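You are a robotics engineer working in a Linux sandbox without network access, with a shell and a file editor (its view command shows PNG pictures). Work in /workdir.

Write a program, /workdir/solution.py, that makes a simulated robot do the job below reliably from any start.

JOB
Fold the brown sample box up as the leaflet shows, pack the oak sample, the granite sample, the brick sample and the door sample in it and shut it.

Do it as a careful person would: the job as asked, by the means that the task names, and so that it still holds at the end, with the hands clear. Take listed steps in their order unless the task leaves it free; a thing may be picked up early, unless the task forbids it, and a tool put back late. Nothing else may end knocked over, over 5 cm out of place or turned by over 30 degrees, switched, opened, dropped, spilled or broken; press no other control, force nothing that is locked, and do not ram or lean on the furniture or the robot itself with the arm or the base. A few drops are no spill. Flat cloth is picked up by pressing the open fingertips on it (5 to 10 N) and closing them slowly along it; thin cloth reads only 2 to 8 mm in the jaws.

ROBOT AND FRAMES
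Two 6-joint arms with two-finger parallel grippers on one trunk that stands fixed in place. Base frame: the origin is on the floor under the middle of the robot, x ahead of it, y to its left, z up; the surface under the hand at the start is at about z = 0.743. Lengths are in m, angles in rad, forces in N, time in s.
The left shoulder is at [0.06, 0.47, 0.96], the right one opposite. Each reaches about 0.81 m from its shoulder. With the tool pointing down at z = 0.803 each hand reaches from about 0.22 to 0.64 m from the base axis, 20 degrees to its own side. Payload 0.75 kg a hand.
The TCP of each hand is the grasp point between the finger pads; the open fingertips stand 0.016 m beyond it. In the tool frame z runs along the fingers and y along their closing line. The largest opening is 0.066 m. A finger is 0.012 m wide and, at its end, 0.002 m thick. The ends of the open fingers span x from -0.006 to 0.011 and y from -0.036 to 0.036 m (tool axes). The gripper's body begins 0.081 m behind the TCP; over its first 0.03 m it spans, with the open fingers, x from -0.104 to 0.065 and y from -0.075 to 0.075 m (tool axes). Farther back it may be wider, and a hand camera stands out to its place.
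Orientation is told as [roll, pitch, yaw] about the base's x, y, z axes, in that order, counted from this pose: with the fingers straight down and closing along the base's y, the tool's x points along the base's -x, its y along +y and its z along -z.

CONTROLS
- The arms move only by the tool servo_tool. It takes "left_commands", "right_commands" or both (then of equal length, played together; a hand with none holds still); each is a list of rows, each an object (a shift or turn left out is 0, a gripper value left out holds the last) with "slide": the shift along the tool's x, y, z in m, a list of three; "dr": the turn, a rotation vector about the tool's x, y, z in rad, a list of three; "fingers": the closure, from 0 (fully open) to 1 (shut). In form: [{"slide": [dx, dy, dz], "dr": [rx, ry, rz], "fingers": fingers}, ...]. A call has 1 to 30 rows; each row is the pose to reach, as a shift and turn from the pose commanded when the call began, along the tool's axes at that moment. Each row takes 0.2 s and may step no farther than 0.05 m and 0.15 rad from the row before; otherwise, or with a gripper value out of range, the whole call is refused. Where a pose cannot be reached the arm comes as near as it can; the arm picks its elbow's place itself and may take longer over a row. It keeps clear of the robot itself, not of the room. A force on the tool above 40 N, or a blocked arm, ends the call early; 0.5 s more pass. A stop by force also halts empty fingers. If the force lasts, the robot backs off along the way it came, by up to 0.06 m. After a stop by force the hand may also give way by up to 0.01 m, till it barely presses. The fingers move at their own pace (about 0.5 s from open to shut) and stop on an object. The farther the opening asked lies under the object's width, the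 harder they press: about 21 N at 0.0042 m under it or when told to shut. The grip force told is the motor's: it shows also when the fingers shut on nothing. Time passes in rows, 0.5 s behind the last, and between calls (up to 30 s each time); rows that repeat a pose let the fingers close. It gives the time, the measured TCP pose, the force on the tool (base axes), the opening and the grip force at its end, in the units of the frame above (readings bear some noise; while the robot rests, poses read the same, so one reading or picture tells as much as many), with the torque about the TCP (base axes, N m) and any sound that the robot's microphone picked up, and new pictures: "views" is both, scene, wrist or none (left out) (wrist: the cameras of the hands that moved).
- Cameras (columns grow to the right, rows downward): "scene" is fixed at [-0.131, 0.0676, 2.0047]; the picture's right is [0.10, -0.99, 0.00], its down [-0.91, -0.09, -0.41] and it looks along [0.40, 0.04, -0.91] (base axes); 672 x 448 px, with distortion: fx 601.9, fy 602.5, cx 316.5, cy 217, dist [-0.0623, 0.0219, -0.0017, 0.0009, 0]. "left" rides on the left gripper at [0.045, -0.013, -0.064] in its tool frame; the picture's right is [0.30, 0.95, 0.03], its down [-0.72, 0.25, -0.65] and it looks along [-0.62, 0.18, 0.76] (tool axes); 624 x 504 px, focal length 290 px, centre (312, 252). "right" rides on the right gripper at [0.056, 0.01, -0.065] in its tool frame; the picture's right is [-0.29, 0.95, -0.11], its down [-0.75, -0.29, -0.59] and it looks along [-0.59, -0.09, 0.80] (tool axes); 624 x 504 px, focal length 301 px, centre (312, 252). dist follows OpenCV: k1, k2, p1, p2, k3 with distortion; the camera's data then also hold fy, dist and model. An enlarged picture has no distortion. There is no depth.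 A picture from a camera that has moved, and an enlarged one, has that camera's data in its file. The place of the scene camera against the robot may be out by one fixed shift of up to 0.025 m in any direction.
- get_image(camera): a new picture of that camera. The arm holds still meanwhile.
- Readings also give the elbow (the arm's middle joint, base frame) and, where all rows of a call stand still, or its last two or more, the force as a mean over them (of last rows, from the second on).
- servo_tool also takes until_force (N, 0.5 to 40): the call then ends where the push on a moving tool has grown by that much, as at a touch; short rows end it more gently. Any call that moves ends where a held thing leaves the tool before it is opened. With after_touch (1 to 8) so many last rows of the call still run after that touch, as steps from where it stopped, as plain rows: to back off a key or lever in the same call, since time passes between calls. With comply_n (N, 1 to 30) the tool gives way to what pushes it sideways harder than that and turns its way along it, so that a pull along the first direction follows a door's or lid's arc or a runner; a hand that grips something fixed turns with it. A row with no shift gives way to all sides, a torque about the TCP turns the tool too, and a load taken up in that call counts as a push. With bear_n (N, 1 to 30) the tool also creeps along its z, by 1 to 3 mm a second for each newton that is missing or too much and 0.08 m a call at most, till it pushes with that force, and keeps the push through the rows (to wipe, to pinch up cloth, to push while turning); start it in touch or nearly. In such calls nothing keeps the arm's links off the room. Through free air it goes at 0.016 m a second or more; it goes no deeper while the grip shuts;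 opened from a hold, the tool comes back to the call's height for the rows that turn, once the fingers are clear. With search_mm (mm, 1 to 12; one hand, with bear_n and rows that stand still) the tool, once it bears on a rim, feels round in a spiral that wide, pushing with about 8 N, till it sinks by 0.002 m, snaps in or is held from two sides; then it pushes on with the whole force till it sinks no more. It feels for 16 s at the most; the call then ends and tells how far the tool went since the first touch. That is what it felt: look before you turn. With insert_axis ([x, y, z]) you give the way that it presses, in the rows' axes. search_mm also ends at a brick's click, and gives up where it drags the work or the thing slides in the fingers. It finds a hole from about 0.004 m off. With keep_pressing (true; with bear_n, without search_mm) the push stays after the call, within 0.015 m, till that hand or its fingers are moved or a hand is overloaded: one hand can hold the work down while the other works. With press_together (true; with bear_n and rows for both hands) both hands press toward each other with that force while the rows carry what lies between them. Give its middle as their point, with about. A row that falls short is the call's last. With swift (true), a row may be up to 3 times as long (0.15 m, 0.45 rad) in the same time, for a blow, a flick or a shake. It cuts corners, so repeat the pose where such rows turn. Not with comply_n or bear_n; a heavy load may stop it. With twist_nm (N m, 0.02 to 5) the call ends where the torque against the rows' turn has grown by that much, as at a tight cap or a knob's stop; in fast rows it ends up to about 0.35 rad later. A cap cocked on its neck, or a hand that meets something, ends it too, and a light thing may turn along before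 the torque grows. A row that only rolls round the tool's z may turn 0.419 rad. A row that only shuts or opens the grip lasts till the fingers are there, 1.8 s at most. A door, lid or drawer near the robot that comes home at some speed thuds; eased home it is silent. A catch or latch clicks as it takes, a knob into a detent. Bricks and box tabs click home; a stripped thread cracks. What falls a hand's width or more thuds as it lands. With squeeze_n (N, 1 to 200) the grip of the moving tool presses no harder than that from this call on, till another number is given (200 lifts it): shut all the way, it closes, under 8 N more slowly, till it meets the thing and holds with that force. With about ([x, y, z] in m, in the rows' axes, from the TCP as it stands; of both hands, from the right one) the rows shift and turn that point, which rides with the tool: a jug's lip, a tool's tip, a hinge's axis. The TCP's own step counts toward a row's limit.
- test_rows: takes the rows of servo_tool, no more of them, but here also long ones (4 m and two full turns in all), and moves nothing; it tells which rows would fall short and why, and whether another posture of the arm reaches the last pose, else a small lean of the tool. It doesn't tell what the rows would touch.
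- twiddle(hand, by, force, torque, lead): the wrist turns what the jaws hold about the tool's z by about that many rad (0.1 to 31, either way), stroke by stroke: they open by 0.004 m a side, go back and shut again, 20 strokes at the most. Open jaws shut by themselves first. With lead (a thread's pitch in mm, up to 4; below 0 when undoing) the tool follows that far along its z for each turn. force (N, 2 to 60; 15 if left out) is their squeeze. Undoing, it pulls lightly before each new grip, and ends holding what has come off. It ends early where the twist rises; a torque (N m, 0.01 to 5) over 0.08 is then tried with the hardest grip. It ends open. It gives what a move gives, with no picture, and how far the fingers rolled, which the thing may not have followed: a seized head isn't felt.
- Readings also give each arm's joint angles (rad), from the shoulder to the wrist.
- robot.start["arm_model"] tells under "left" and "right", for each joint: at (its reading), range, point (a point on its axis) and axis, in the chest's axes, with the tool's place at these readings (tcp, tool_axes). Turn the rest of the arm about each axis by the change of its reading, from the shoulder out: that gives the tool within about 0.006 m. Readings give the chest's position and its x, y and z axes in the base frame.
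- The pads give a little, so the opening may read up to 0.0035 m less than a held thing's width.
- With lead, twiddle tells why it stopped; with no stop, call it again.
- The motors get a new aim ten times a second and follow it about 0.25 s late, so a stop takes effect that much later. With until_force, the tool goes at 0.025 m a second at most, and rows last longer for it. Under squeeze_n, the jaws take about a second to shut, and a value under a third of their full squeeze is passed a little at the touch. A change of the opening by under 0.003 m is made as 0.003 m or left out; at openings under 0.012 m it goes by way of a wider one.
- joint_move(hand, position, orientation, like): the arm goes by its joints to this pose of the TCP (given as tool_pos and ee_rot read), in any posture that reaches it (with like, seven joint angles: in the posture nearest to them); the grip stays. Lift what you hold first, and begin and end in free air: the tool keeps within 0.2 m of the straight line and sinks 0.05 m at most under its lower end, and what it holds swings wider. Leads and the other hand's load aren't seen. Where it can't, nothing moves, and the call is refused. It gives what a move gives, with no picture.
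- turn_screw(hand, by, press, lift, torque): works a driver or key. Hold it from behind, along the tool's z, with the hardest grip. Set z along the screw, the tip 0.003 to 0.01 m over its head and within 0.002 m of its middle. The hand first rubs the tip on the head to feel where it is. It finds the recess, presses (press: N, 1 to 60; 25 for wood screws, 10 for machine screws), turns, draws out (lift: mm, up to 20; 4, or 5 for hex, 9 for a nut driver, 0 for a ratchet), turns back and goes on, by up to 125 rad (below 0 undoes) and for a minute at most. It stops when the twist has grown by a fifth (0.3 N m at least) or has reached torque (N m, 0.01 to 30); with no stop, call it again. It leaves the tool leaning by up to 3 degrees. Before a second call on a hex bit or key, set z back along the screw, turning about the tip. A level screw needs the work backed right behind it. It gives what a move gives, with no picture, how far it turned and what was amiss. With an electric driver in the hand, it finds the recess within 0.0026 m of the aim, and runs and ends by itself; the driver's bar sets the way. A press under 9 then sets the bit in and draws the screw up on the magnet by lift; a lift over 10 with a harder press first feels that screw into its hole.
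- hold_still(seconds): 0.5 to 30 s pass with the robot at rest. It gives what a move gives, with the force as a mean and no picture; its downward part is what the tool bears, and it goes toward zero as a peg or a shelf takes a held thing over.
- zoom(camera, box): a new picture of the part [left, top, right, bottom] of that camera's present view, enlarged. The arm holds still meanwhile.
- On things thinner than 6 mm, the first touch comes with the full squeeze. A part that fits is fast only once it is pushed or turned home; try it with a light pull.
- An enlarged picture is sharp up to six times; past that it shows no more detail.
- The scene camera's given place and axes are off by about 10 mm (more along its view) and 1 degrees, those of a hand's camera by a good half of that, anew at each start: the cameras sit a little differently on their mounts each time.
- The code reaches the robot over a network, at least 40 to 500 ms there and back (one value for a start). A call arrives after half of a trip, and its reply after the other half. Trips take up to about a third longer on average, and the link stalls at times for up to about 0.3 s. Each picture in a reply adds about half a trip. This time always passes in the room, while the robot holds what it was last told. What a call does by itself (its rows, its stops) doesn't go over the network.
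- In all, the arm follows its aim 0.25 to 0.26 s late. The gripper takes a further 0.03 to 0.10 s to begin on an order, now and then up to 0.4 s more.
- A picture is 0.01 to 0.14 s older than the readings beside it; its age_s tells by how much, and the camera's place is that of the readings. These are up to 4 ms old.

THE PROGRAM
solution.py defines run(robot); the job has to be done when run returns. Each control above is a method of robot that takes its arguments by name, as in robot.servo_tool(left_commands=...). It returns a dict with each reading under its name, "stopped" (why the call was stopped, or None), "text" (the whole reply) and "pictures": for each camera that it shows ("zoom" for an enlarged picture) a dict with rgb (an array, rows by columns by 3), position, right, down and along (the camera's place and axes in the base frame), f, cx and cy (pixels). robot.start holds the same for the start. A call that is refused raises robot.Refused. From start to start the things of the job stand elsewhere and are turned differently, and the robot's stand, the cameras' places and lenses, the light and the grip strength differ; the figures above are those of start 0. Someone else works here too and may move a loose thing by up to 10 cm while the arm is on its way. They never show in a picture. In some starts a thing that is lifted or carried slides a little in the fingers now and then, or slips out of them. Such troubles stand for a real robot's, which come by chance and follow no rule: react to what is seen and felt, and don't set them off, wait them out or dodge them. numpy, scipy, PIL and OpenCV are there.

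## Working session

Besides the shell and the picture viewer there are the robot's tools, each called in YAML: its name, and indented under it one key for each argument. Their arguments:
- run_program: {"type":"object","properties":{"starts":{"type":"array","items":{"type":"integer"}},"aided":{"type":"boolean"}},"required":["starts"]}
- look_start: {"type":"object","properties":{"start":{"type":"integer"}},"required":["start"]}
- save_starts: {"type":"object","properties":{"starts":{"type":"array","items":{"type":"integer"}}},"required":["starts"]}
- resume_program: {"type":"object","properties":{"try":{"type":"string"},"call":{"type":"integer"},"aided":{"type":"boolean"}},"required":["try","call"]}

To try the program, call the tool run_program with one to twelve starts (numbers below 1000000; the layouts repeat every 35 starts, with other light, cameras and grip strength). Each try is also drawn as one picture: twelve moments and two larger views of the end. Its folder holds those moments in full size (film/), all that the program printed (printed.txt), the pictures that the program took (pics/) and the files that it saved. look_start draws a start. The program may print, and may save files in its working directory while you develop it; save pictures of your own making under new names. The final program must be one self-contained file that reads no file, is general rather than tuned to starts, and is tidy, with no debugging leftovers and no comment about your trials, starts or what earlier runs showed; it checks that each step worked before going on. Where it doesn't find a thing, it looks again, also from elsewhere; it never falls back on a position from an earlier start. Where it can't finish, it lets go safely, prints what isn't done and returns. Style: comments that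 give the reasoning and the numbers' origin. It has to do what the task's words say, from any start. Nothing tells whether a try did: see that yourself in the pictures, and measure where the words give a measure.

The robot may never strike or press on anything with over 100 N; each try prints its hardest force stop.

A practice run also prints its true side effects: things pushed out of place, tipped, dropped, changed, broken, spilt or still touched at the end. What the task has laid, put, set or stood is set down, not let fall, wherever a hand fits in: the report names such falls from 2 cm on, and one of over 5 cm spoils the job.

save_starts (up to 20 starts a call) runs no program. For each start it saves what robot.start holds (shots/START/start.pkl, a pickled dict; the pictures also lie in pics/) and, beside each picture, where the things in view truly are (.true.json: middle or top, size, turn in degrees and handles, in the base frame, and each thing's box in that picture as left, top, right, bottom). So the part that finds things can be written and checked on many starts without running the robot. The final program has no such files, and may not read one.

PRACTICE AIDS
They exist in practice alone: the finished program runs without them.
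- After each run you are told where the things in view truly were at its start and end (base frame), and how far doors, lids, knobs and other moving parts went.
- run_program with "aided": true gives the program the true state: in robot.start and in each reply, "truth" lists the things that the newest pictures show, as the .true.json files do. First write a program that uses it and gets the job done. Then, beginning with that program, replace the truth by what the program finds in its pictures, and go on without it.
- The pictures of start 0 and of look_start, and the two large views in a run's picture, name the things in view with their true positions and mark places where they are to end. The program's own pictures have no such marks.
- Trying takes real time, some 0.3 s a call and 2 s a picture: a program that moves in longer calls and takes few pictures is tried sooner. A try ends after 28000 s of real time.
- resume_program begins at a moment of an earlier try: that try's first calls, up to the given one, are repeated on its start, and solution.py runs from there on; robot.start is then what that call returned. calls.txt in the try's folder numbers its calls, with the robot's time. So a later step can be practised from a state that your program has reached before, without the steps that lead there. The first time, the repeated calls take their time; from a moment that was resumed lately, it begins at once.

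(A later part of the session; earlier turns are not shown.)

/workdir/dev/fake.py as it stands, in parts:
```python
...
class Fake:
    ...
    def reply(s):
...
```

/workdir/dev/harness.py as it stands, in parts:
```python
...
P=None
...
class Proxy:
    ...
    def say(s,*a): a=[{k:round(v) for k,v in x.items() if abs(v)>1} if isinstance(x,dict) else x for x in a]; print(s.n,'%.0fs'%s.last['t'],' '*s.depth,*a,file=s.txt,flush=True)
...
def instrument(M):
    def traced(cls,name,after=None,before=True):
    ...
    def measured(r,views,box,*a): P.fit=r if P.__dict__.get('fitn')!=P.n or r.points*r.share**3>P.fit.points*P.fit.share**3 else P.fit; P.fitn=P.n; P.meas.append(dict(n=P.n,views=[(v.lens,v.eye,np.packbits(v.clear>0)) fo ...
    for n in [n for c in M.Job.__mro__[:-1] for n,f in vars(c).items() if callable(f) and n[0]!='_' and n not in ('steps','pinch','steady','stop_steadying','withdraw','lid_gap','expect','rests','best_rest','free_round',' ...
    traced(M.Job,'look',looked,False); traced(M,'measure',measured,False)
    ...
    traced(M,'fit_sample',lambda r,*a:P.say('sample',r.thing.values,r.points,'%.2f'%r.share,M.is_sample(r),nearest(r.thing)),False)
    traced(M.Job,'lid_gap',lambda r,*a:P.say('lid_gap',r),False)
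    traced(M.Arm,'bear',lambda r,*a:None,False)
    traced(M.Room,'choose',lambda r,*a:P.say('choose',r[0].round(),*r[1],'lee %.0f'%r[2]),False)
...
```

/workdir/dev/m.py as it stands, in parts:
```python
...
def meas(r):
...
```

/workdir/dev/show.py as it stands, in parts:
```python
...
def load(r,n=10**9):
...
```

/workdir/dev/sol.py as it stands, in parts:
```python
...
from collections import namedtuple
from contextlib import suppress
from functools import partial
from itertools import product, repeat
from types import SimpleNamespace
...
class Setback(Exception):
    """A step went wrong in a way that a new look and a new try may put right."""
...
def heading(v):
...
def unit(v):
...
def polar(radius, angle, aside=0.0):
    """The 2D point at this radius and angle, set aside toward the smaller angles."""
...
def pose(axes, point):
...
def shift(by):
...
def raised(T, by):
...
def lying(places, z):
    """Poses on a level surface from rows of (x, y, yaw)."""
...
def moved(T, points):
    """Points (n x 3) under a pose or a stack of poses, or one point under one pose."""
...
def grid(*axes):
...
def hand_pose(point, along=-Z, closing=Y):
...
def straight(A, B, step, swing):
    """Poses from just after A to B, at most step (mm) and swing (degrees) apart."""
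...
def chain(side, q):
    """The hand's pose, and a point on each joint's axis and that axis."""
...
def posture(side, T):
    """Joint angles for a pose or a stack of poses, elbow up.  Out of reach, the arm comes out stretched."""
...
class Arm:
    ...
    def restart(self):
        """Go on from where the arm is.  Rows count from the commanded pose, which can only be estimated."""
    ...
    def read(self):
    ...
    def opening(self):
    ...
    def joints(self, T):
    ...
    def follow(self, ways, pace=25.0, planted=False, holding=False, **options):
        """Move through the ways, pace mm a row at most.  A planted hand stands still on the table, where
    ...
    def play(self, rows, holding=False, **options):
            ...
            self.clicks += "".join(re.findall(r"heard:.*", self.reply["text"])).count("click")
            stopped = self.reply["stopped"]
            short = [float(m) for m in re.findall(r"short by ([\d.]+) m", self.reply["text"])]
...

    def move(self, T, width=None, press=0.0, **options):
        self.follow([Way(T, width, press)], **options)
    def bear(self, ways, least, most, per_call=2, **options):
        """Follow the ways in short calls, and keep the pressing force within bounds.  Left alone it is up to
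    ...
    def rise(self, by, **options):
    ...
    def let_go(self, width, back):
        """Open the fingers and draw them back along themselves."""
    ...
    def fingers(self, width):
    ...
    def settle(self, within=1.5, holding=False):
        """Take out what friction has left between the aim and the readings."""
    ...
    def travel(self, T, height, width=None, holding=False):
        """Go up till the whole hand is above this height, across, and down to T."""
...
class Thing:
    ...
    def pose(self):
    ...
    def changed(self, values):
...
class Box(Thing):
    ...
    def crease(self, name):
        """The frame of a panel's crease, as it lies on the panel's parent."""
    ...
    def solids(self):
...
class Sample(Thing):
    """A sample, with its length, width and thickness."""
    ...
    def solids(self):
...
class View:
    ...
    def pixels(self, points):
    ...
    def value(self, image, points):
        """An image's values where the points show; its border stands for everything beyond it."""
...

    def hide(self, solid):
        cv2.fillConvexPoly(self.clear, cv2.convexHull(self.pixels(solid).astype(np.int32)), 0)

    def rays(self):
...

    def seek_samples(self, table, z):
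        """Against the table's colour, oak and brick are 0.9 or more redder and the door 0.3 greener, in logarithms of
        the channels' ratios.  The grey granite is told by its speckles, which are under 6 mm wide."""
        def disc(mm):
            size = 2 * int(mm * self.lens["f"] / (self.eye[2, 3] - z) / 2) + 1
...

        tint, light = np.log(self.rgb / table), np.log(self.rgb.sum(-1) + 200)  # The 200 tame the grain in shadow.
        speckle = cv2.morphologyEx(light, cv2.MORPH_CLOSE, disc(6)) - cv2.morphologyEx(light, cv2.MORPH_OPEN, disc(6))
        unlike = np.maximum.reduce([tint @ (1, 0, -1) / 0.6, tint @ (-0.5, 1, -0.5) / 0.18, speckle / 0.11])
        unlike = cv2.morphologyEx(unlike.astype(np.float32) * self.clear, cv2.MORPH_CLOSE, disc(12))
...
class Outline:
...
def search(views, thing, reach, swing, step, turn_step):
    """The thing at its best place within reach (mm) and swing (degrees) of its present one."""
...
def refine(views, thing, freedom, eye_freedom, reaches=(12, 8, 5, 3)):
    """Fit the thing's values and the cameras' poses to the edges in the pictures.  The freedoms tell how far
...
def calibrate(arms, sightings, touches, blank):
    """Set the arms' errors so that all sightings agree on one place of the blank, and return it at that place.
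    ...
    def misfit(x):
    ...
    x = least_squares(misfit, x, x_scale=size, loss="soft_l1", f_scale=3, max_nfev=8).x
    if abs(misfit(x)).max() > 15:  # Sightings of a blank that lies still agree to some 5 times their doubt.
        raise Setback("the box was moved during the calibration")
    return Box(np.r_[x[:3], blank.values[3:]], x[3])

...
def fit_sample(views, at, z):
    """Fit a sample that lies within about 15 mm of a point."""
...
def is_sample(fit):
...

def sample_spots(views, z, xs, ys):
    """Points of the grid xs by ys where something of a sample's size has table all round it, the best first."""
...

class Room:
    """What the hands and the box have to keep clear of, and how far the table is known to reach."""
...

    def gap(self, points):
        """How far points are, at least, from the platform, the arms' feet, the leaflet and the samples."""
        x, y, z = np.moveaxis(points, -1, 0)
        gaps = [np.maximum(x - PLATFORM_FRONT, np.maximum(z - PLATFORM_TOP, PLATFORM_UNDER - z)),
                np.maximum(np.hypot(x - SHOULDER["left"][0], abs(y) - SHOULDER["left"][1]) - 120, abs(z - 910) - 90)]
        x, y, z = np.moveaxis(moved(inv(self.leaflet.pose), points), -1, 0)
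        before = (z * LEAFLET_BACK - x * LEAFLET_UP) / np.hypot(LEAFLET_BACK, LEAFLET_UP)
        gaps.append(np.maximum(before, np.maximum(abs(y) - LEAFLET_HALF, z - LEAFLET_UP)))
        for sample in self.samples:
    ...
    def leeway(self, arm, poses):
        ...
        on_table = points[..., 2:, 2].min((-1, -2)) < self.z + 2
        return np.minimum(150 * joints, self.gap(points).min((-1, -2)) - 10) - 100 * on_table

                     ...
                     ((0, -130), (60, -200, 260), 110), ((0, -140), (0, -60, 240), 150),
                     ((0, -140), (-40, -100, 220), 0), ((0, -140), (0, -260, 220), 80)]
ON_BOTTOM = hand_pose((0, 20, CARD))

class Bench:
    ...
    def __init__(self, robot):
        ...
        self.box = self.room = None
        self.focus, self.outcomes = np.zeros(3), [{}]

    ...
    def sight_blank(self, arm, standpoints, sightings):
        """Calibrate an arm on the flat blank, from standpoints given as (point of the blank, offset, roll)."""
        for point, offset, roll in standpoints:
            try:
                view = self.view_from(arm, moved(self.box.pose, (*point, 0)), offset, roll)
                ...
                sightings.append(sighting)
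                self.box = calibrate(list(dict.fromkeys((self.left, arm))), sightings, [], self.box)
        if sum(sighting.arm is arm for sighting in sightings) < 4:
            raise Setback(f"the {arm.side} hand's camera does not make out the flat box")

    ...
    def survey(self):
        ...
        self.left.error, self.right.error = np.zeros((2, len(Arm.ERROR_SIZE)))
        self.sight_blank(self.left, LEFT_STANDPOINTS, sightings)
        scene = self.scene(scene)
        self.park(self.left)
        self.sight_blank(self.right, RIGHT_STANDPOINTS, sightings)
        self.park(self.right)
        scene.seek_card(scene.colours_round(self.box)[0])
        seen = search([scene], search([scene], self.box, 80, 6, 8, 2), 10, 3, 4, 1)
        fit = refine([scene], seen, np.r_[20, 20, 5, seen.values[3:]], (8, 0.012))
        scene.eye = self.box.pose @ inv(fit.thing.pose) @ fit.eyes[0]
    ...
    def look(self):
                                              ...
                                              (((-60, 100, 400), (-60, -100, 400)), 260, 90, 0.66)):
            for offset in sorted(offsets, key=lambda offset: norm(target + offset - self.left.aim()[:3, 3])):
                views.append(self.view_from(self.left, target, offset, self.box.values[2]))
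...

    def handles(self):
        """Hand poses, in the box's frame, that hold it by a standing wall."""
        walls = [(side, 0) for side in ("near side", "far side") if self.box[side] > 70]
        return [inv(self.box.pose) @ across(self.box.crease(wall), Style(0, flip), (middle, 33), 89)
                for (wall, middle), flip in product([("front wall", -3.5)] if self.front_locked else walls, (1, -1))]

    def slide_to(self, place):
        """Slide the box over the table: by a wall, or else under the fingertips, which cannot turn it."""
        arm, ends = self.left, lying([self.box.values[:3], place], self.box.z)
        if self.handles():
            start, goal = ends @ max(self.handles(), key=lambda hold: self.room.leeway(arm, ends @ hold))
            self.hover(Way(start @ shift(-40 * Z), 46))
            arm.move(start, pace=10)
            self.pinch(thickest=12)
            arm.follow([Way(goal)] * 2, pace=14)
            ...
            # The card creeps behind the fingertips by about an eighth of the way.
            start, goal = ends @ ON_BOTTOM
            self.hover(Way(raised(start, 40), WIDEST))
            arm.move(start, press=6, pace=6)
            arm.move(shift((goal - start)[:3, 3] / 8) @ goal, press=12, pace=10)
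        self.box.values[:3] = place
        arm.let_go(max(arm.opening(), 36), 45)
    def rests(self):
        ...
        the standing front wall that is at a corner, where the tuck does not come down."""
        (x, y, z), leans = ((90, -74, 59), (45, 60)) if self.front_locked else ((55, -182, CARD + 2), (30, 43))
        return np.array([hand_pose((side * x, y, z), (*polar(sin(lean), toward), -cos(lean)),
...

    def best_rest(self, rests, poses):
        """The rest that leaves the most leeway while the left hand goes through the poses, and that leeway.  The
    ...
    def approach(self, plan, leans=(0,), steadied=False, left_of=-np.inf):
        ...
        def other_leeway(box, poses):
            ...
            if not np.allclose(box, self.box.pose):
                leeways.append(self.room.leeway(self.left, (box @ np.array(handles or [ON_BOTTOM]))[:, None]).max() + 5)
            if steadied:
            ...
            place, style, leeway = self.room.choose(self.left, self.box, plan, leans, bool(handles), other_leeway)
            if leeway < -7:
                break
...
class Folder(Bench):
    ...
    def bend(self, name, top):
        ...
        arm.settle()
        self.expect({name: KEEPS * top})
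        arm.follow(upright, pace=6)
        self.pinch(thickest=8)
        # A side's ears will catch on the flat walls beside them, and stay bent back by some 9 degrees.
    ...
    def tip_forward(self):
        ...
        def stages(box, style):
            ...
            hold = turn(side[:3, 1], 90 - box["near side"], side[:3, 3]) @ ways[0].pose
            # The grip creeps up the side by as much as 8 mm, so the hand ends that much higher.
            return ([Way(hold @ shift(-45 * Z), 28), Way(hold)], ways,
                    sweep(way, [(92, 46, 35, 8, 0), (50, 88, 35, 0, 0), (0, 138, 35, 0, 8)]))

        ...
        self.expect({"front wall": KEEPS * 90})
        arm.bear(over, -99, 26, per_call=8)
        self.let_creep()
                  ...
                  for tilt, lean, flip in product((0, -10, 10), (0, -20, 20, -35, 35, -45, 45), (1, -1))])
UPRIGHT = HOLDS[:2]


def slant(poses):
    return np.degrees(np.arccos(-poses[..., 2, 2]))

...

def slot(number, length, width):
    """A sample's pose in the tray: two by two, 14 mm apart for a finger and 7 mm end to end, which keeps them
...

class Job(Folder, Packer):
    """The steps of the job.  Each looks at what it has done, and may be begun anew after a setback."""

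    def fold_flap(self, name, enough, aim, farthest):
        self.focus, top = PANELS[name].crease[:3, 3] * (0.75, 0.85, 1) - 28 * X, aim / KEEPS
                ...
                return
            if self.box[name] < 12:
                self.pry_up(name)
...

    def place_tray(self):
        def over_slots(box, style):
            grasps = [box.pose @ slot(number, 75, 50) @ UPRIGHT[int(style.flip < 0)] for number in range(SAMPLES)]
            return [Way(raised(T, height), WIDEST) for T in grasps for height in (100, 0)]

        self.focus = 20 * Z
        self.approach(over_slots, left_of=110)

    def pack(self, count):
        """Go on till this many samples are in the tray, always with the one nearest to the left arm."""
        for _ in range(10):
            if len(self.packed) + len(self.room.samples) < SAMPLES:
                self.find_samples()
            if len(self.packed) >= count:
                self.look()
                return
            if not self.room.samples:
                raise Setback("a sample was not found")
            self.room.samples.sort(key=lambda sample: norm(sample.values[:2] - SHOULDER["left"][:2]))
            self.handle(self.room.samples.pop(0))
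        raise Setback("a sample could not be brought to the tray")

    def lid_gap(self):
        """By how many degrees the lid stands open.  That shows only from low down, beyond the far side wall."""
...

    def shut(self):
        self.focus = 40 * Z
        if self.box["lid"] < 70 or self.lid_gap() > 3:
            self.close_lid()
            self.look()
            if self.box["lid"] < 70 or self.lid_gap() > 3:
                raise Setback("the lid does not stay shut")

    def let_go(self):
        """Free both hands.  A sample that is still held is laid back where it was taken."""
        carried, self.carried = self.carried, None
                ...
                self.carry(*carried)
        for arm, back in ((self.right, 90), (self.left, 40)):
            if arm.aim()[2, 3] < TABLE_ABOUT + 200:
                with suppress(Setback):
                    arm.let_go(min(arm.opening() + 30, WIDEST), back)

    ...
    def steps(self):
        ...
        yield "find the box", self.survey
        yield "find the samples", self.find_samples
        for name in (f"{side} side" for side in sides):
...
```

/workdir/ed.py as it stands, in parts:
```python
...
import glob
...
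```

```bash
cd /workdir && cat > tmp/e.py <<'E'
from ed import *
# --- arm
cut(2,"            stopped = self.reply[\"stopped\"]","    def move(self, T","""            stopped = self.reply["stopped"] or "short by" in self.reply["text"] and "a pose was out of reach"
            if not stopped:
                self.command, rows = rows[len(batch) - 1][0], rows[30:]
                continue
            planned = self.q, self.drift, self.trim, self.surplus
            self.restart()
            if holding or "held thing left" not in stopped:
                raise Setback(stopped)
            # Card that slides out of the fingers is part of several folds: go on from that row.
            self.q, self.drift, self.trim, self.surplus = planned
            rows = rows[min(int(re.search(r"row (\\d+)", stopped)[1]), len(rows) - 1):]
            rows[:1] = [(C, rows[0][1]) for C in straight(self.command, rows[0][0], 30, 8)]

""")
# --- calibration
sub(5,"""    if abs(misfit(x)).max() > 15:  # Sightings of a blank that lies still agree to some 5 times their doubt.
        raise Setback("the box was moved during the calibration")
""","""    off = abs(misfit(x))[:6 * len(sightings)]
    if off.max() > 9:  # Good sightings of a blank that lies still agree to some 5 times their doubt.
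        del sightings[off.argmax() // 6]
        return calibrate(arms, sightings, touches, blank)
""")
sub(5,"""    Touches are joint readings of the first arm with its fingertips on the blank.\"\"\"""","""    Those that do not agree are struck out.  Touches are joint readings of the first arm with its fingertips on
    the blank.\"\"\"""")
sub(7,"""        for point, offset, roll in standpoints:
            try:""","""        enough = len(sightings) + 2 * len(standpoints) // 3
        for point, offset, roll in standpoints:
            try:""")
sub(7,"""                self.box = calibrate(list(dict.fromkeys((self.left, arm))), sightings, [], self.box)
        if sum(sighting.arm is arm for sighting in sightings) < 4:
            raise Setback(f"the {arm.side} hand's camera does not make out the flat box")""","""                self.box = calibrate(list(dict.fromkeys(s.arm for s in sightings)), sightings, [], self.box)
        if len(sightings) < enough:
            raise Setback(f"the flat box has been moved, or the {arm.side} hand's camera does not make it out")""")
sub(7,"""        self.sight_blank(self.left, LEFT_STANDPOINTS, sightings)
""","""        self.sight_blank(self.left, LEFT_STANDPOINTS[:-2], sightings)
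""")
sub(7,"""        self.park(self.right)
        scene.seek_card""","""        self.park(self.right)
        self.sight_blank(self.left, LEFT_STANDPOINTS[-2:], sightings)  # These show that it has lain still.
        self.park(self.left)
        scene.seek_card""")
sub(7,"""((0, -140), (0, -260, 220), 80)]""","""((0, -140), (0, -260, 220), 80),
                     ((0, -120), (30, -120, 300), 50)]""")
# --- room
cut(6,"""    def gap(self, points):""","""        x, y, z = np.moveaxis(moved(inv(self.leaflet""","""    def gap(self, points):
        \"\"\"How far points are, at least, from the robot's body, the leaflet and the samples.\"\"\"
""")
sub(6,"""        gaps.append(np.maximum(before, np.maximum(abs(y) - LEAFLET_HALF, z - LEAFLET_UP)))""","""        gaps = [body_gap(points), np.maximum(before, np.maximum(abs(y) - LEAFLET_HALF, z - LEAFLET_UP))]""")
sub(6,"""class Room:""","""def body_gap(points):
    \"\"\"How far points are, at least, from the robot's platform and from the arms' feet on it.\"\"\"
    x, y, z = np.moveaxis(points, -1, 0)
    from_axis = np.hypot(x - SHOULDER["left"][0], abs(y) - SHOULDER["left"][1])
    return np.minimum(np.maximum(x - PLATFORM_FRONT, np.maximum(z - PLATFORM_TOP, PLATFORM_UNDER - z)),
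                      np.maximum(from_axis - 120, abs(z - 910) - 90))


class Room:""")
sub(6,"""        return np.minimum(150 * joints, self.gap(points).min((-1, -2)) - 10) - 100 * on_table""","""        # The robot stops a hand 15 mm from its body, and goes by the readings in that.
        near_body = hand_pose((260, SHOULDER[arm.side][1] / 2, PLATFORM_TOP))
        misread = (chain(arm.side, arm.joints(near_body))[0] - near_body)[:3, 3]
        gap = np.minimum(self.gap(points), body_gap(points + misread) - 10)
        return np.minimum(150 * joints, gap.min((-1, -2)) - 10) - 100 * on_table""")
# --- bench
sub(7,"ON_BOTTOM = hand_pose((0, 20, CARD))","ON_BOTTOM = [hand_pose((x, 20, CARD)) for x in (60, 0, -60)]")
cut(7,"    def handles(self):","            self.hover(Way(start @ shift(-40","""    def handles(self):
        \"\"\"Hand poses, in the box's frame, that hold it by a standing wall and can be reached where it is.\"\"\"
        walls = [(side, 0) for side in ("near side", "far side") if self.box[side] > 70]
        holds = [across(self.box.crease(wall), Style(0, flip), (middle, 33), 89)
                 for (wall, middle), flip in product([("front wall", -3.5)] if self.front_locked else walls, (1, -1))]
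        return [inv(self.box.pose) @ hold for hold in holds
                if self.front_locked or self.room.leeway(self.left, hold[None]) > -5]

    def slide_to(self, place):
        \"\"\"Slide the box over the table: by a wall, or else under the fingertips, which cannot turn it.\"\"\"
        arm, ends = self.left, lying([self.box.values[:3], place], self.box.z)
        start, goal = ends @ max(self.handles() or ON_BOTTOM, key=lambda hold: self.room.leeway(arm, ends @ hold))
        if self.handles():
""")
sub(7,"""            start, goal = ends @ ON_BOTTOM
            self.hover(Way(raised(start, 40), WIDEST))
            arm.move(start, press=6, pace=6)
            arm.move(shift((goal - start)[:3, 3] / 8) @ goal, press=12, pace=10)
""","""            goal = shift((goal - start)[:3, 3] / 8) @ goal
            self.hover(Way(raised(start, 40), WIDEST))
            arm.bear([Way(start, None, 6)] + [Way(start, None, 12)] * 2, 11, 17, per_call=1, pace=6)
            arm.bear([Way(T, None, 12) for T in straight(start, goal, 10, 5)], 11, 17, per_call=4)
""")
sub(7,"""leeways.append(self.room.leeway(self.left, (box @ np.array(handles or [ON_BOTTOM]))[:, None]).max() + 5)""","""leeways.append(self.room.leeway(self.left, (box @ (handles or ON_BOTTOM))[:, None]).max())""")
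cut(7,"        (x, y, z), leans = ((90","    def best_rest","""        spots, leans = ((grid((-90, 90), [-74], [59]), (45, 60)) if self.front_locked else
                        (grid((-55, 0, 55), [-186], [CARD + 2]), (30, 44)))
        return np.array([hand_pose(spot, (*polar(sin(lean), toward), -cos(lean)), (*polar(flip, toward + 90), 0))
                         for spot, lean, toward, flip in product(spots, leans, (70, 90, 110), (1, -1))])

""")
sub(7,"if leeway < -7:","if leeway < -10:")
sub(7,"""        self.focus, self.outcomes = np.zeros(3), [{}]""","""        self.focus, self.more_offsets, self.outcomes = np.zeros(3), [], [{}]""")
sub(7,"""            for offset in sorted(offsets, key""","""            offsets += tuple(self.box.pose[:3, :3] @ offset for offset in self.more_offsets)
            for offset in sorted(offsets, key""")
# --- folding
sub(8,"""            # The grip creeps up the side by as much as 8 mm, so the hand ends that much higher.
""","""            # The grip creeps up the side by as much as 8 mm, so the hand ends that much higher.  Leaning back past
            # 128 degrees, its body would strike the back ear.
""")
sub(8,"(0, 138, 35, 0, 8)","(4, 128, 35, 0, 8)")
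sub(8,"arm.bear(over, -99, 26, per_call=8)","arm.bear(over, -99, 22, per_call=4)")
sub(8,"""        self.expect({name: KEEPS * top})
        arm.follow(upright, pace=6)""","""        self.expect({name: KEEPS * top})
        arm.squeeze = 22  # Squeezed harder, the flap would be driven into the table like a strut.
        arm.follow(upright, pace=6)""")
sub(9,"if self.box[name] < 12:","if self.box[name] < 15:")
cut(9,"    def lid_gap(self):","    def let_go(self):","""    def shut(self):
        \"\"\"The lid's last degrees show only from low down, and the last three not at all: the walls hide them.\"\"\"
        self.focus, self.more_offsets = 40 * Z, [(-190, 0, 170)]
        if self.box["back wall"] + self.box["lid"] < 176:
            self.close_lid()
            self.look()
        if self.box["back wall"] + self.box["lid"] < 176:
            raise Setback("the lid does not stay shut")

""")
sub(9,"""        for arm, back in ((self.right, 90), (self.left, 40)):""","""        for arm in (self.right, self.left, self.right):  # Either hand may be in the other's way at first.""")
sub(9,"arm.let_go(min(arm.opening() + 30, WIDEST), back)","arm.let_go(min(arm.opening() + 30, WIDEST), 45)")
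E
PYTHONPATH=. python3 tmp/e.py; for r in 071 072 073 074 075; do grep -hE "look" runs/${r}_*/log.txt | grep -oE " (rs|ls|rlw|llw|lf)=([5-9]|1[0-9]|2[0-9])/[0-9]+" | tr -d '\n'; done
```

```text
 rs=7/6 rs=13/14 ls=16/16 rs=17/15 ls=14/14 rs=17/14 ls=19/20 rs=9/8 rs=22/27 ls=21/12 ls=19/17 rlw=20/20 llw=17/20 lf=23/24 rs=21/18 rs=29/30 ls=20/20 rlw=18/17 llw=26/25 lf=25/24 rs=7/6 rs=22/20 ls=15/14 rs=10/10 rs=26/26 rs=13/13 ls=13/14 ls=22/24 rlw=24/24 llw=8/8 llw=27/26 lf=14/12 rs=6/7 rs=20/20 ls=13/13 ls=18/19 rlw=12/10 llw=11/11 llw=16/16 lf=5/7 rs=10/9 rs=27/26 ls=17/17 rlw=10/10 rlw=25/24 llw=19/18 lf=25/25 rs=9/7 rs=23/19 ls=18/19 ls=22/23 ls=18/20 ls=23/25 rlw=24/22 llw=19/20 lf=17/18 rs=6/5 rs=19/17 ls=12/13 ls=22/23 rs=18/15 ls=6/7 ls=25/26 rlw=17/17 llw=13/14 lf=20/18 rs=7/7 rs=12/12 ls=7/7 ls=21/21 rlw=21/21 llw=9/9 llw=23/24 lf=21/20 rs=7/7 rs=19/21 ls=13/13 rlw=15/17 llw=13/13 lf=24/24 rs=9/8 rs=23/23 ls=13/15
```

```bash
cd /workdir && cat > tmp/e.py <<'E'
from ed import *
cut(4,"    def seek_samples(self, table, z):","        def disc(mm):","""    def seek_samples(self, ground, z, redder, bluer):
        \"\"\"Oak and brick are told by being redder than the ground and the door by being 0.3 greener, in logarithms
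        of the channels' ratios.  The grey granite is told by its speckles, which are under 6 mm wide.\"\"\"
""")
sub(4,"np.log(self.rgb / table)","np.log(self.rgb / ground)")
sub(4,"""        unlike = np.maximum.reduce([tint @ (1, 0, -1) / 0.6, tint @ (-0.5, 1, -0.5) / 0.18, speckle / 0.11])""",
"""        unlike = np.maximum.reduce([tint @ (1, 0, -1) / redder, tint @ (-1, 0, 1) / bluer,
                                    tint @ (-0.5, 1, -0.5) / 0.18, speckle / 0.11])""")
sub(4,"""    def hide(self, solid):
        cv2.fillConvexPoly(self.clear, cv2.convexHull(self.pixels(solid).astype(np.int32)), 0)
""","""    def covered_by(self, solid):
        return cv2.fillConvexPoly(np.zeros_like(self.clear), cv2.convexHull(self.pixels(solid).astype(np.int32)), 1)

    def hide(self, solid):
        self.clear = self.clear * (1 - self.covered_by(solid))
""")
sub(1,"from contextlib import suppress\n","from contextlib import suppress\nfrom copy import copy\n")
cut(9,"def slot(number, length, width):","class Job(Folder, Packer):",'''def slots_for(lengths):
    """Places in the tray, as (the sample's length, x, row), for two rows of two that lie 7 mm apart.  The longest
    shares a row with the shortest, which keeps all from the side walls, where the lid's wings come down."""
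    a, b, c, d = sorted(lengths)
    return [(a, d / 2 + 3.5, 1), (d, -a / 2 - 3.5, 1), (b, c / 2 + 3.5, -1), (c, -b / 2 - 3.5, -1)]


def in_slot(slot, width):
    """A sample's pose in the box's frame.  The rows lie 14 mm apart, for a finger."""
    return shift((slot[1], 1.5 + (width / 2 + 7) * slot[2], CARD))


class Packer(Bench):
    """Finding the samples, bringing them within the left hand's reach and laying them in the tray."""

    def __init__(self, robot):
        super().__init__(robot)
        # The corners of the packed samples in the box's frame, the free slots, and the arm and pose of a grasp.
        self.packed, self.slots, self.carried = [], [], None

    def in_tray(self, sample):
        return sample.z > self.box.z

    def for_samples(self, arm, view, in_tray=False):
        """The view with evidence of loose samples.  Oak and brick are 0.9 or more redder than the table, but oak
        is only 0.3 redder than the card, which is itself 0.1 redder within the tray."""
        view, hidden = copy(view), [(self.box.pose, corners) for corners in self.packed]
        if in_tray:
            view.clear = view.clear * view.covered_by(moved(self.box.pose, TRAY_MOUTH))
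        else:
            hidden = [(thing.pose, solid) for thing in (self.box, self.room.leaflet) for solid in thing.solids()]
        for T, solid in hidden:
            view.hide(moved(T, (solid[:, None] + grid((-4, 4), (-4, 4), [0])).reshape(-1, 3)))
        view.seek_samples(*((arm.card_colour, self.box.z, 0.21, 0.2) if in_tray else
                            (arm.table_colour, self.box.z, 0.6, np.inf)))
        return view

    def strays(self):
        """Look at the tray, and return the samples in it that do not count as packed."""
        views = [self.for_samples(self.left, view, in_tray=True) for view in self.look()]
        return samples_in(views, self.box.z + CARD, *(self.box.values[:2, None] + np.arange(-88, 89, 8)))

    def find_samples(self):
        """Look over the table, from more and more places, till all samples that are not yet packed are found."""
        views, strays = [], self.strays() if self.slots else []
        for arm, standpoints in (
                (self.right, [((420, -160), 20), ((460, 0), 110), ((340, -40), -30)]),
                (self.right, [((580, -150), 60), ((280, -240), 80), ((450, -300), -20)]),
                (self.left, [((330, 130), -30), ((520, 150), -90), ((400, 350), 30)])):
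            self.park(self.left if arm is self.right else self.right)
            for at, roll in standpoints:
                offset = 340 * Z - 70 * np.r_[unit(at - SHOULDER[arm.side][:2]), 0]
                views.append(self.for_samples(arm, self.view_from(arm, np.r_[at, self.box.z], offset, roll)))
            self.room.samples = strays + samples_in(views, self.box.z, range(180, 760, 8), range(-380, 420, 8))
            if len(self.room.samples) >= SAMPLES - len(self.packed):
                break
        self.park(arm)
        del self.room.samples[SAMPLES - len(self.packed):]
        for sample in self.room.samples:
            self.room.bears(sample.corners())

    def from_box(self, points):
        """How far points are from the tray and from what lies behind it, each taken as a solid block."""
        corners, points = (moved(inv(self.box.pose), p) for p in (self.box.corners(), points))
        return np.minimum(*(np.maximum(block.min(0) - points, points - block.max(0)).max(-1)
                            for block in (corners[corners[:, 1] < 145], corners[corners[:, 1] > 105])))

    def free_round(self, points):
        """How far points on the table are from the box, from all else and from the table's known edge."""
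        return np.minimum.reduce([self.from_box(points), self.room.gap(points), self.room.footing(points) + 10])

    def room_for(self, arm, grasps):
        """The leeway of a hand that comes to each of these poses."""
        poses = with_run_up(grasps)
        return np.minimum(self.room.leeway(arm, poses), self.from_box(moved(poses, HAND_OUTLINE[2:])).min((-1, -2)) - 8)

    def reach_for(self, arm, sample, hold):
        """Go close to a hold on a sample, measure the sample from there and return it as it lies now."""
        self.park(self.left if arm is self.right else self.right)
        self.travel(arm, with_run_up(sample.pose @ hold)[0], WIDEST)
        if self.in_tray(sample):
            return sample
        views = [self.for_samples(arm, self.picture(arm))]
        fit = refine(views, search(views, sample, 15, 12, 3, 3), (5, 5, 5, 1.5, 1.5, 1), (0.3, 0.001), (16, 8, 5))
        if not is_sample(fit):
            raise Setback("a sample is no longer where it was")
        return fit.thing

    def take(self, arm, sample, hold):
        sample = self.reach_for(arm, sample, hold)
        grasp, width = sample.pose @ hold, sample.values[4]
        if self.in_tray(sample):
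            arm.fingers(width + 10)
        arm.move(grasp @ shift(-30 * Z), pace=12)
        arm.settle(2)
        arm.move(grasp, pace=7)
        arm.squeeze = 200
        arm.fingers(0)
        if abs(arm.opening() + 1.5 - width) > 7:
            raise Setback("the fingers have not got hold of a sample")
        self.carried = (arm, grasp)

    def carry(self, arm, T):
        """Carry the held sample just over the other samples, the walls or the lid, and lower it till it bears."""
        way = np.linspace(arm.aim()[:3, 3], T[:3, 3], 12)[:, None] * (1, 1, 0) + grid((-45, 45), (-45, 45), [self.box.z])
        lift = next((lift for lift in (38, 68) if self.from_box(way + lift * Z).min() > 3), 190)
        arm.travel(raised(T, min(lift, 65)), self.box.z + 7 + lift, holding=True)
        arm.settle(holding=True)
        arm.move(raised(T, 12), pace=10, holding=True)
        arm.follow([Way(T, None, 3)] * 2, pace=4, holding=True)

    def release(self, arm):
        self.carried = None
        arm.let_go(min(arm.opening() + 10, WIDEST), 60)

    def lay_elsewhere(self, sample, suits):
        """Lay a sample where suits(poses) gives a leeway, with either hand.  Return it, or None for lack of room."""
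        places = grid(range(250, 601, 20), range(-160, 301, 20), range(0, 360, 30))
        poses = lying(places, sample.z)
        room = np.minimum(suits(poses), self.free_round(poses[:, :3, 3]) - 50)
        places, poses, room, options = places[room > 0], poses[room > 0], room[room > 0], []
        for arm, hold in product((self.right, self.left), HOLDS):
            here = self.room_for(arm, sample.pose @ hold)
            if here > -3 and len(places):
                there = np.minimum(room, self.room_for(arm, poses @ hold))
                turning = abs(posture(arm.side, poses @ hold) - posture(arm.side, sample.pose @ hold)).sum(1)
                worth = (min(2 * here, 20) - slant(hold) / 6 - 50 * abs(hold[2, 1])
                         + np.minimum(there, 20) - 1.3 * turning)
                options += zip(worth[there > 0], places[there > 0], repeat(arm), repeat(hold))
        if not options:
            return None
        _, place, arm, hold = max(options, key=lambda option: option[0])
        self.take(arm, sample, hold)
        self.carry(arm, lying(place, sample.z) @ hold)
        self.release(arm)
        return sample.changed(np.r_[place, sample.values[3:]])

    def draw(self, sample, toward):
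        """Draw a sample that cannot be gripped up to 45 mm toward a point: with the fingertips hooked behind it
        or, failing room for that, pressed on it, where they slip by about half the way."""
        options, at, penned = [], sample.pose[:3, 3], self.in_tray(sample)
        far = min(norm((toward - at)[:2]), 45)
        for arm, lean, flip, aside, hooked in product((self.left, self.right), (-20, 0, 20, 35, 45), (1, -1),
                                                      (-60, -30, 0, 30, 60), (not penned, False)):
            outward = unit((at - SHOULDER[arm.side]) * (1, 1, 0))
            way = np.r_[polar(1, heading(toward - at) + aside), 0]
            behind = abs(way @ sample.pose[:3, :2]) @ sample.values[3:5] / 2 + 16 + max(lean, 0) / 4 if hooked else 0
            start = hand_pose(at - behind * way + (9 if hooked else sample.values[5]) * Z,
                              outward * sin(lean) - Z * cos(lean), flip * np.cross(Z, outward))
            ends = np.array([start, shift((far + 15 * hooked) * way) @ start])
            leeway = min(self.room_for(arm, ends).min(), 15 if penned else self.free_round(at + far * way) - 40)
            worth = min(3 * leeway, 15) + 12 * hooked - abs(aside) / 10 - abs(lean) / 20
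            options.append((worth, leeway, arm, inv(sample.pose) @ ends, 0 if hooked else 14))
        _, leeway, arm, touches, press = max(options, key=lambda option: option[0])
        if leeway < -6:
            raise Setback("a sample lies out of reach")
        start, end = self.reach_for(arm, sample, touches[0]).pose @ touches
        arm.fingers(16)
        arm.follow([Way(raised(start, 25)), Way(start)] + [Way(start, None, press)] * 2, pace=8)
        arm.move(end, press=press, pace=8)
        arm.rise(40, pace=8)

    def lay_in_tray(self, sample, hold):
        """Lay a sample in the slot for its length.  It counts as packed unless it is then seen to lie amiss."""
        arm, slot = self.left, min(self.slots, key=lambda slot: abs(slot[0] - sample.values[3]))
        self.take(arm, sample, hold)
        place = in_slot(slot, arm.opening() + 1.5)
        grasps = self.box.pose @ place @ UPRIGHT
        self.carry(arm, grasps[self.room.leeway(arm, with_run_up(grasps)).argmax()])
        if (arm.at() - arm.aim())[2, 3] > 8:
            raise Setback("a sample does not go down into the tray")
        self.release(arm)
        for seen in self.strays()[:1]:
            off = inv(self.box.pose @ place) @ seen.pose
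            if norm(off[:2, 3]) > 12 or abs(off[0, 1]) > sin(15):
                return seen
        self.slots.remove(slot)
        self.packed.append(moved(place, sample.solids()[0]))
        return None

    def hemmed_in(self, sample):
        """Whether the tray's walls or the packed samples leave no room for a finger beside a sample."""
        tips = moved(inv(self.box.pose) @ sample.pose, grid((-7, 7), np.array([-1, 1]) * (sample.values[4] / 2 + 7), [0]))
        return self.in_tray(sample) and ((abs(tips) > (84, 66, 99)).any() or any(
            ((tips > corners.min(0) - 2) & (tips < corners.max(0) + 2)).all(1).any() for corners in self.packed))

    def handle(self, sample):
        """Take a sample one stage on: into the tray if the left hand can take it upright, else to where it can.
        Return the sample if it is still loose and its place is known."""
        def upright(poses):
            return self.room_for(self.left, poses[..., None, :, :] @ UPRIGHT)

        if upright(sample.pose).max() > -3 and not self.hemmed_in(sample):
            return self.lay_in_tray(sample, UPRIGHT[upright(sample.pose).argmax()])
        if self.in_tray(sample):
            return self.draw(sample, np.mean([self.box.pose @ in_slot(slot, 45) for slot in self.slots], 0)[:3, 3])
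        return self.lay_elsewhere(sample, lambda poses: upright(poses).max(1) - 5) or self.draw(sample, HANDOVER)


''')
sub(9,"UPRIGHT = HOLDS[:2]\n","""UPRIGHT = HOLDS[:2]
TRAY_MOUTH = grid((-89, 89), (-69, 72), [55])
# The middle of where the left hand folds best, and of where both hands reach.
WORKPLACE, HANDOVER = np.array([400, 200]), np.array([380, 0, TABLE_ABOUT])
""")
cut(5,"def sample_spots(views, z, xs, ys):","",'''def samples_in(views, z, xs, ys):
    """The samples that the views show within the grid xs by ys, the clearest first.  They are fitted wherever
    something of a sample's size has bare ground round it."""
    spots = grid(xs, ys, [z + 10])[:, None]
    inside, ring = (np.array([(*polar(radius, a), 0) for a in range(0, 360, 30)]) for radius in (15, 58))
    score, seen = 0, 0.5
    for view in views:
        score += np.minimum(view.value(view.evidence, spots + inside).mean(1),
                            0.3 - view.value(view.evidence, spots + ring).mean(1))
        seen += view.value(view.clear, spots + inside).mean(1)
    score, found = score / seen, []
    for _ in range(8):
        if score.max() < 0.45:
            break
        at = spots[score.argmax(), 0, :2]
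        score[norm(spots[:, 0, :2] - at, axis=1) < 45] = 0
        fit = fit_sample(views, at, z)
        if is_sample(fit) and all(norm(fit.thing.values[:2] - other.values[:2]) > 35 for other in found):
            found.append(fit.thing)
    return found
''')
cut(9,"    def place_tray(self):","    def shut(self):",'''    def place_tray(self):
        def over_slots(box, style):
            grasps = [box.pose @ in_slot(slot, 50) @ UPRIGHT[int(style.flip < 0)] for slot in self.slots]
            return [Way(raised(T, height), WIDEST) for T in grasps for height in (100, 0)]

        self.focus, samples = 20 * Z, self.room.samples
        self.slots = slots_for(([sample.values[3] for sample in samples] + [Sample.USUAL[0]] * SAMPLES)[:SAMPLES])
        self.approach(over_slots, left_of=max([110] + [sample.values[1] + 90 for sample in samples]))

    def pack(self, count):
        """Go on till this many samples are in the tray, always with the one nearest to the left arm."""
        for _ in range(10):
            if len(self.packed) >= count:
                return
            if len(self.packed) + len(self.room.samples) < SAMPLES:
                self.find_samples()
            if not self.room.samples:
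                raise Setback("a sample was not found")
            self.room.samples.sort(key=lambda sample: norm(sample.values[:2] - SHOULDER["left"][:2]))
            self.room.samples += filter(None, [self.handle(self.room.samples.pop(0))])
        raise Setback("a sample could not be brought to the tray")

''')
sub(9,'''    def fold_flap(self, name''','''    def clear_workplace(self):
        """Lay aside the samples that would be in the way of the folding, if there is room for them elsewhere."""
        def aside(poses):
            return norm(poses[..., :2, 3] - WORKPLACE, axis=-1) - 175

        self.find_samples()
        for sample in [sample for sample in self.room.samples if aside(sample.pose) < -55]:
            self.room.samples.remove(sample)
            self.room.samples.append(self.lay_elsewhere(sample, aside) or sample)
        self.park(self.right)

    def fold_flap(self, name''')
sub(9,'yield "find the samples", self.find_samples','yield "find the samples", self.clear_workplace')
s=open('dev/harness.py').read().replace("'free_round','release'","'free_round','from_box','room_for','in_tray','hemmed_in','strays','release'").replace("    traced(M.Job,'lid_gap',lambda r,*a:P.say('lid_gap',r),False)\n","    traced(M.Job,'strays',lambda r,j:P.say('strays',[M.moved(M.inv(j.box.pose),s.pose[:3,3])[:2].round() for s in r]),False)\n")
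open('dev/harness.py','w').write(s)
E
PYTHONPATH=. python3 tmp/e.py; cat > tmp/t.py <<'E'
from m import *
ims=[]
for r in ('075_start0','075_start1','075_start15','075_start16','074_start7','074_start14'):
    L,J=load(r); prev={}; print(r,end=': ')
    for m in meas(r):
        T=m['truth']; b=T['brown sample box']; B=lying([b['centre'][0]*1e3,b['centre'][1]*1e3,b['yaw']],b['foot_top_z'][0]*1e3); ins={}
        for n,o in T.items():
            if n.endswith('sample'):
                p=moved(inv(B),np.array(o['centre'])*1e3)
                if abs(p[:2]).max()<80 and p[2]<30: ins[n]=Sample([*p[:2],o['yaw']-b['yaw'],*np.array(o['size'])*1e3],3)
        new=[n for n in ins if n not in prev]
        if new:
            J.box=Box(m['out'],m['box'][1]); J.packed=[ins[n].corners() for n in prev]; V=m['V'](); J.look=lambda:V
            S=J.strays(); print(new[0][:3],[((inv(J.box.pose@ins[new[0]].pose)@s.pose)[:2,3].round(),(s.values[3:5]-ins[new[0]].values[3:5]).round()) for s in S],end='')
            if not S or r[-2:]=='t0': v=J.for_samples(J.left,V[0],True); c=v.pixels(J.box.pose[:3,3]).astype(int); ims.append(np.vstack([cv2.getRectSubPix(draw(v,*S,ev=e),(280,280),(int(c[0]),int(c[1]))) for e in (0,1)]))
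            J.packed=[s.corners() for s in ins.values()]; print(len(J.strays()) or '',end=' '); prev=ins
    print()
cv2.imwrite('tmp/o.png',np.hstack(ims[:7]))
E
./py tmp/t.py | sed 's/array//g; s/[().]//g'
```

```text
075_start0: gra [[ 8, -2], [14,  1]] bri [] doo [[-1,  1], [ 0, -2]] oak [] 
075_start1: oak [[-0,  0], [ 1, -0]] bri [] doo [[-2,  1], [ 7, -0], [-14, -72], [-4, -9]] gra [] 
075_start15: bri [[-0,  1], [2, 2]] doo [] oak [[-13, -69], [-6, -6]]1 gra [] 
075_start16: bri [[0, 1], [2, 1]] gra [] doo [[-0,  0], [ 1, -1]] oak [] 
074_start7: bri [[ 4, -1], [9, 1]] gra [] oak [] doo [] 
074_start14: gra [[7, 0], [16, -0]] oak [] bri [] doo [] 
```

View /workdir/tmp/o.png

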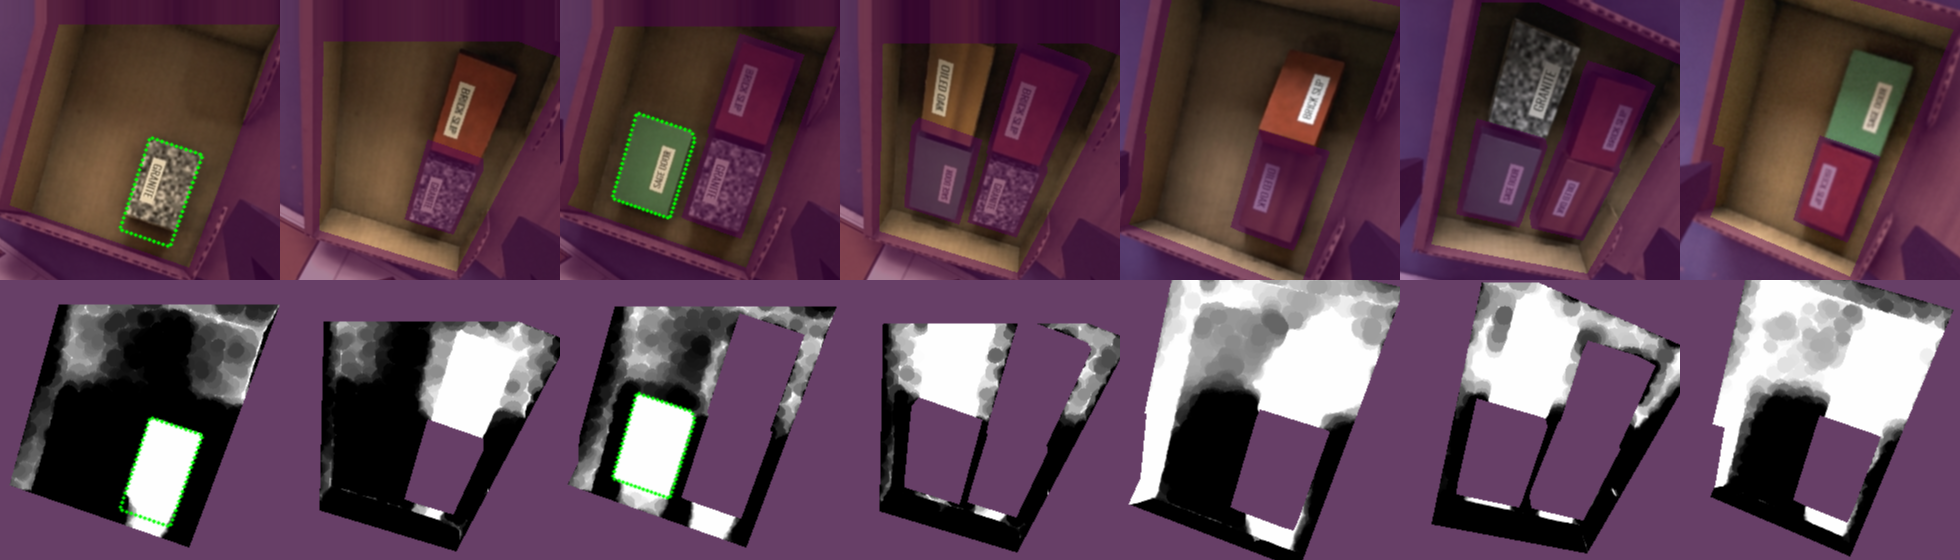

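```bash
cd /workdir && cat >> src/p5_finding.py <<'E'


def find_in_tray(views, box, sample):
    """The sample at the place in the tray where the rim of its top shows best, and the share of the rim that shows.
    Colour is no guide in the tray's deep shadows, but across a rim the light changes by 30 % or more."""
    rim = np.r_[grid((-1, 1), np.linspace(-0.8, 0.8, 5), [0]), grid(np.linspace(-0.85, 0.85, 7), (-1, 1), [0])]
    places = grid(range(-72, 73, 4), range(-52, 53, 4), range(0, 180, 9))
    for margin, keep in ((4, 60), (2.5, 10), (1.5, 1)):
        T = box.pose @ lying(places, CARD + sample.values[5])
        inside, outside = (moved(T, rim * sample.values[3:] / 2 + d * np.trunc(rim)) for d in (-margin, margin))
        share = 0
        for view in views:
            change = norm(np.log(view.value(view.rgb, inside) / view.value(view.rgb, outside)), axis=-1)
            share += (np.clip(change / 0.2 - 0.6, 0, 1) * view.value(view.clear, inside)).mean(1) / len(views)
        best = places[np.argsort(-share)[:keep]]
        places = (best[:, None] + margin / 2.5 * grid((-1, 0, 1), (-1, 0, 1), (-2, 0, 2))).reshape(-1, 3)
    at = moved(box.pose, (*best[0, :2], CARD))
    return Sample(np.r_[at[:2], box.values[2] + best[0, 2], sample.values[3:]], at[2]), share.max()
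E
cat > dev/tray.py <<'E'
from m import *
def F(J,V,packed,s):
    W=[copy(v) for v in V]
    for v in W:
        v.clear=v.clear*v.covered_by(moved(J.box.pose,TRAY_MOUTH))
        for c in packed: v.hide(moved(J.box.pose,c[1::2]))
    return find_in_tray(W,J.box,s)
for r in sys.argv[1:]:
    L,J=load(r); prev={}; print(r,end=': ')
    for m in meas(r):
        T=m['truth']; b=T['brown sample box']; B=lying([b['centre'][0]*1e3,b['centre'][1]*1e3,b['yaw']],b['foot_top_z'][0]*1e3); ins={}
        for n,o in T.items():
            if n.endswith('sample'):
                p=moved(inv(B),np.array(o['centre'])*1e3)
                if abs(p[:2]).max()<80 and p[2]<30: ins[n]=Sample([*p[:2],o['yaw']-b['yaw'],*np.array(o['size'][:2])*1e3,20.5],3)
        new=[n for n in ins if n not in prev]
        if new:
            J.box=Box(m['out'],m['box'][1]); V=m['V'](); s,sh=F(J,V,[ins[n].corners() for n in prev],ins[new[0]]); D=inv(J.box.pose@ins[new[0]].pose)@s.pose
            print(new[0][:3],'%.0f,%.0f,%.0f %.2f/%.2f'%(*D[:2,3],np.degrees(D[0,1]),sh,F(J,V,[s.corners()+(2,2,0) for s in ins.values()],ins[new[0]])[1]),end='; '); prev=ins
    print()
E
time ./py dev/tray.py 075_start0 075_start1 075_start15 075_start16 074_start7 074_start14 075_start10 072_start11
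```

```text
075_start0: gra 1,-2,-0 0.98/0.45; bri 2,0,1 1.00/0.64; doo -1,-0,-0 1.00/0.54; oak 1,-2,0 0.86/0.64; 
075_start1: oak -0,-1,0 0.94/0.43; bri 2,1,-2 0.78/0.42; doo 2,-0,-1 1.00/0.55; gra 1,1,0 1.00/0.61; 
075_start15: bri -1,0,0 1.00/0.50; doo -1,1,-1 1.00/0.52; oak -1,1,1 0.97/0.56; gra 1,2,-1 1.00/0.60; 
075_start16: bri -1,1,-1 1.00/0.42; gra 1,-1,-0 1.00/0.57; doo -1,1,-0 1.00/0.50; oak 1,-1,-0 1.00/0.66; 
074_start7: bri -2,-2,0 0.99/0.45; gra 1,-0,-2 1.00/0.53; oak 1,1,1 1.00/0.70; doo -2,-0,1 0.83/0.66; 
074_start14: gra 0,0,2 0.94/0.36; oak -0,1,1 1.00/0.50; bri -2,0,0 1.00/0.58; doo -0,-0,-0 1.00/0.65; 
075_start10: oak 1,-1,2 0.90/0.47; gra 1,2,-0 1.00/0.61; bri 1,0,1 1.00/0.66; doo 0,0,0 1.00/0.74; 
072_start11: bri -1,1,0 1.00/0.37; gra -0,1,-1 1.00/0.53; oak -0,-1,0 0.99/0.50; doo -0,1,0 1.00/0.60; 
real	0m13.017s
user	0m11.559s
sys	0m1.636s
```

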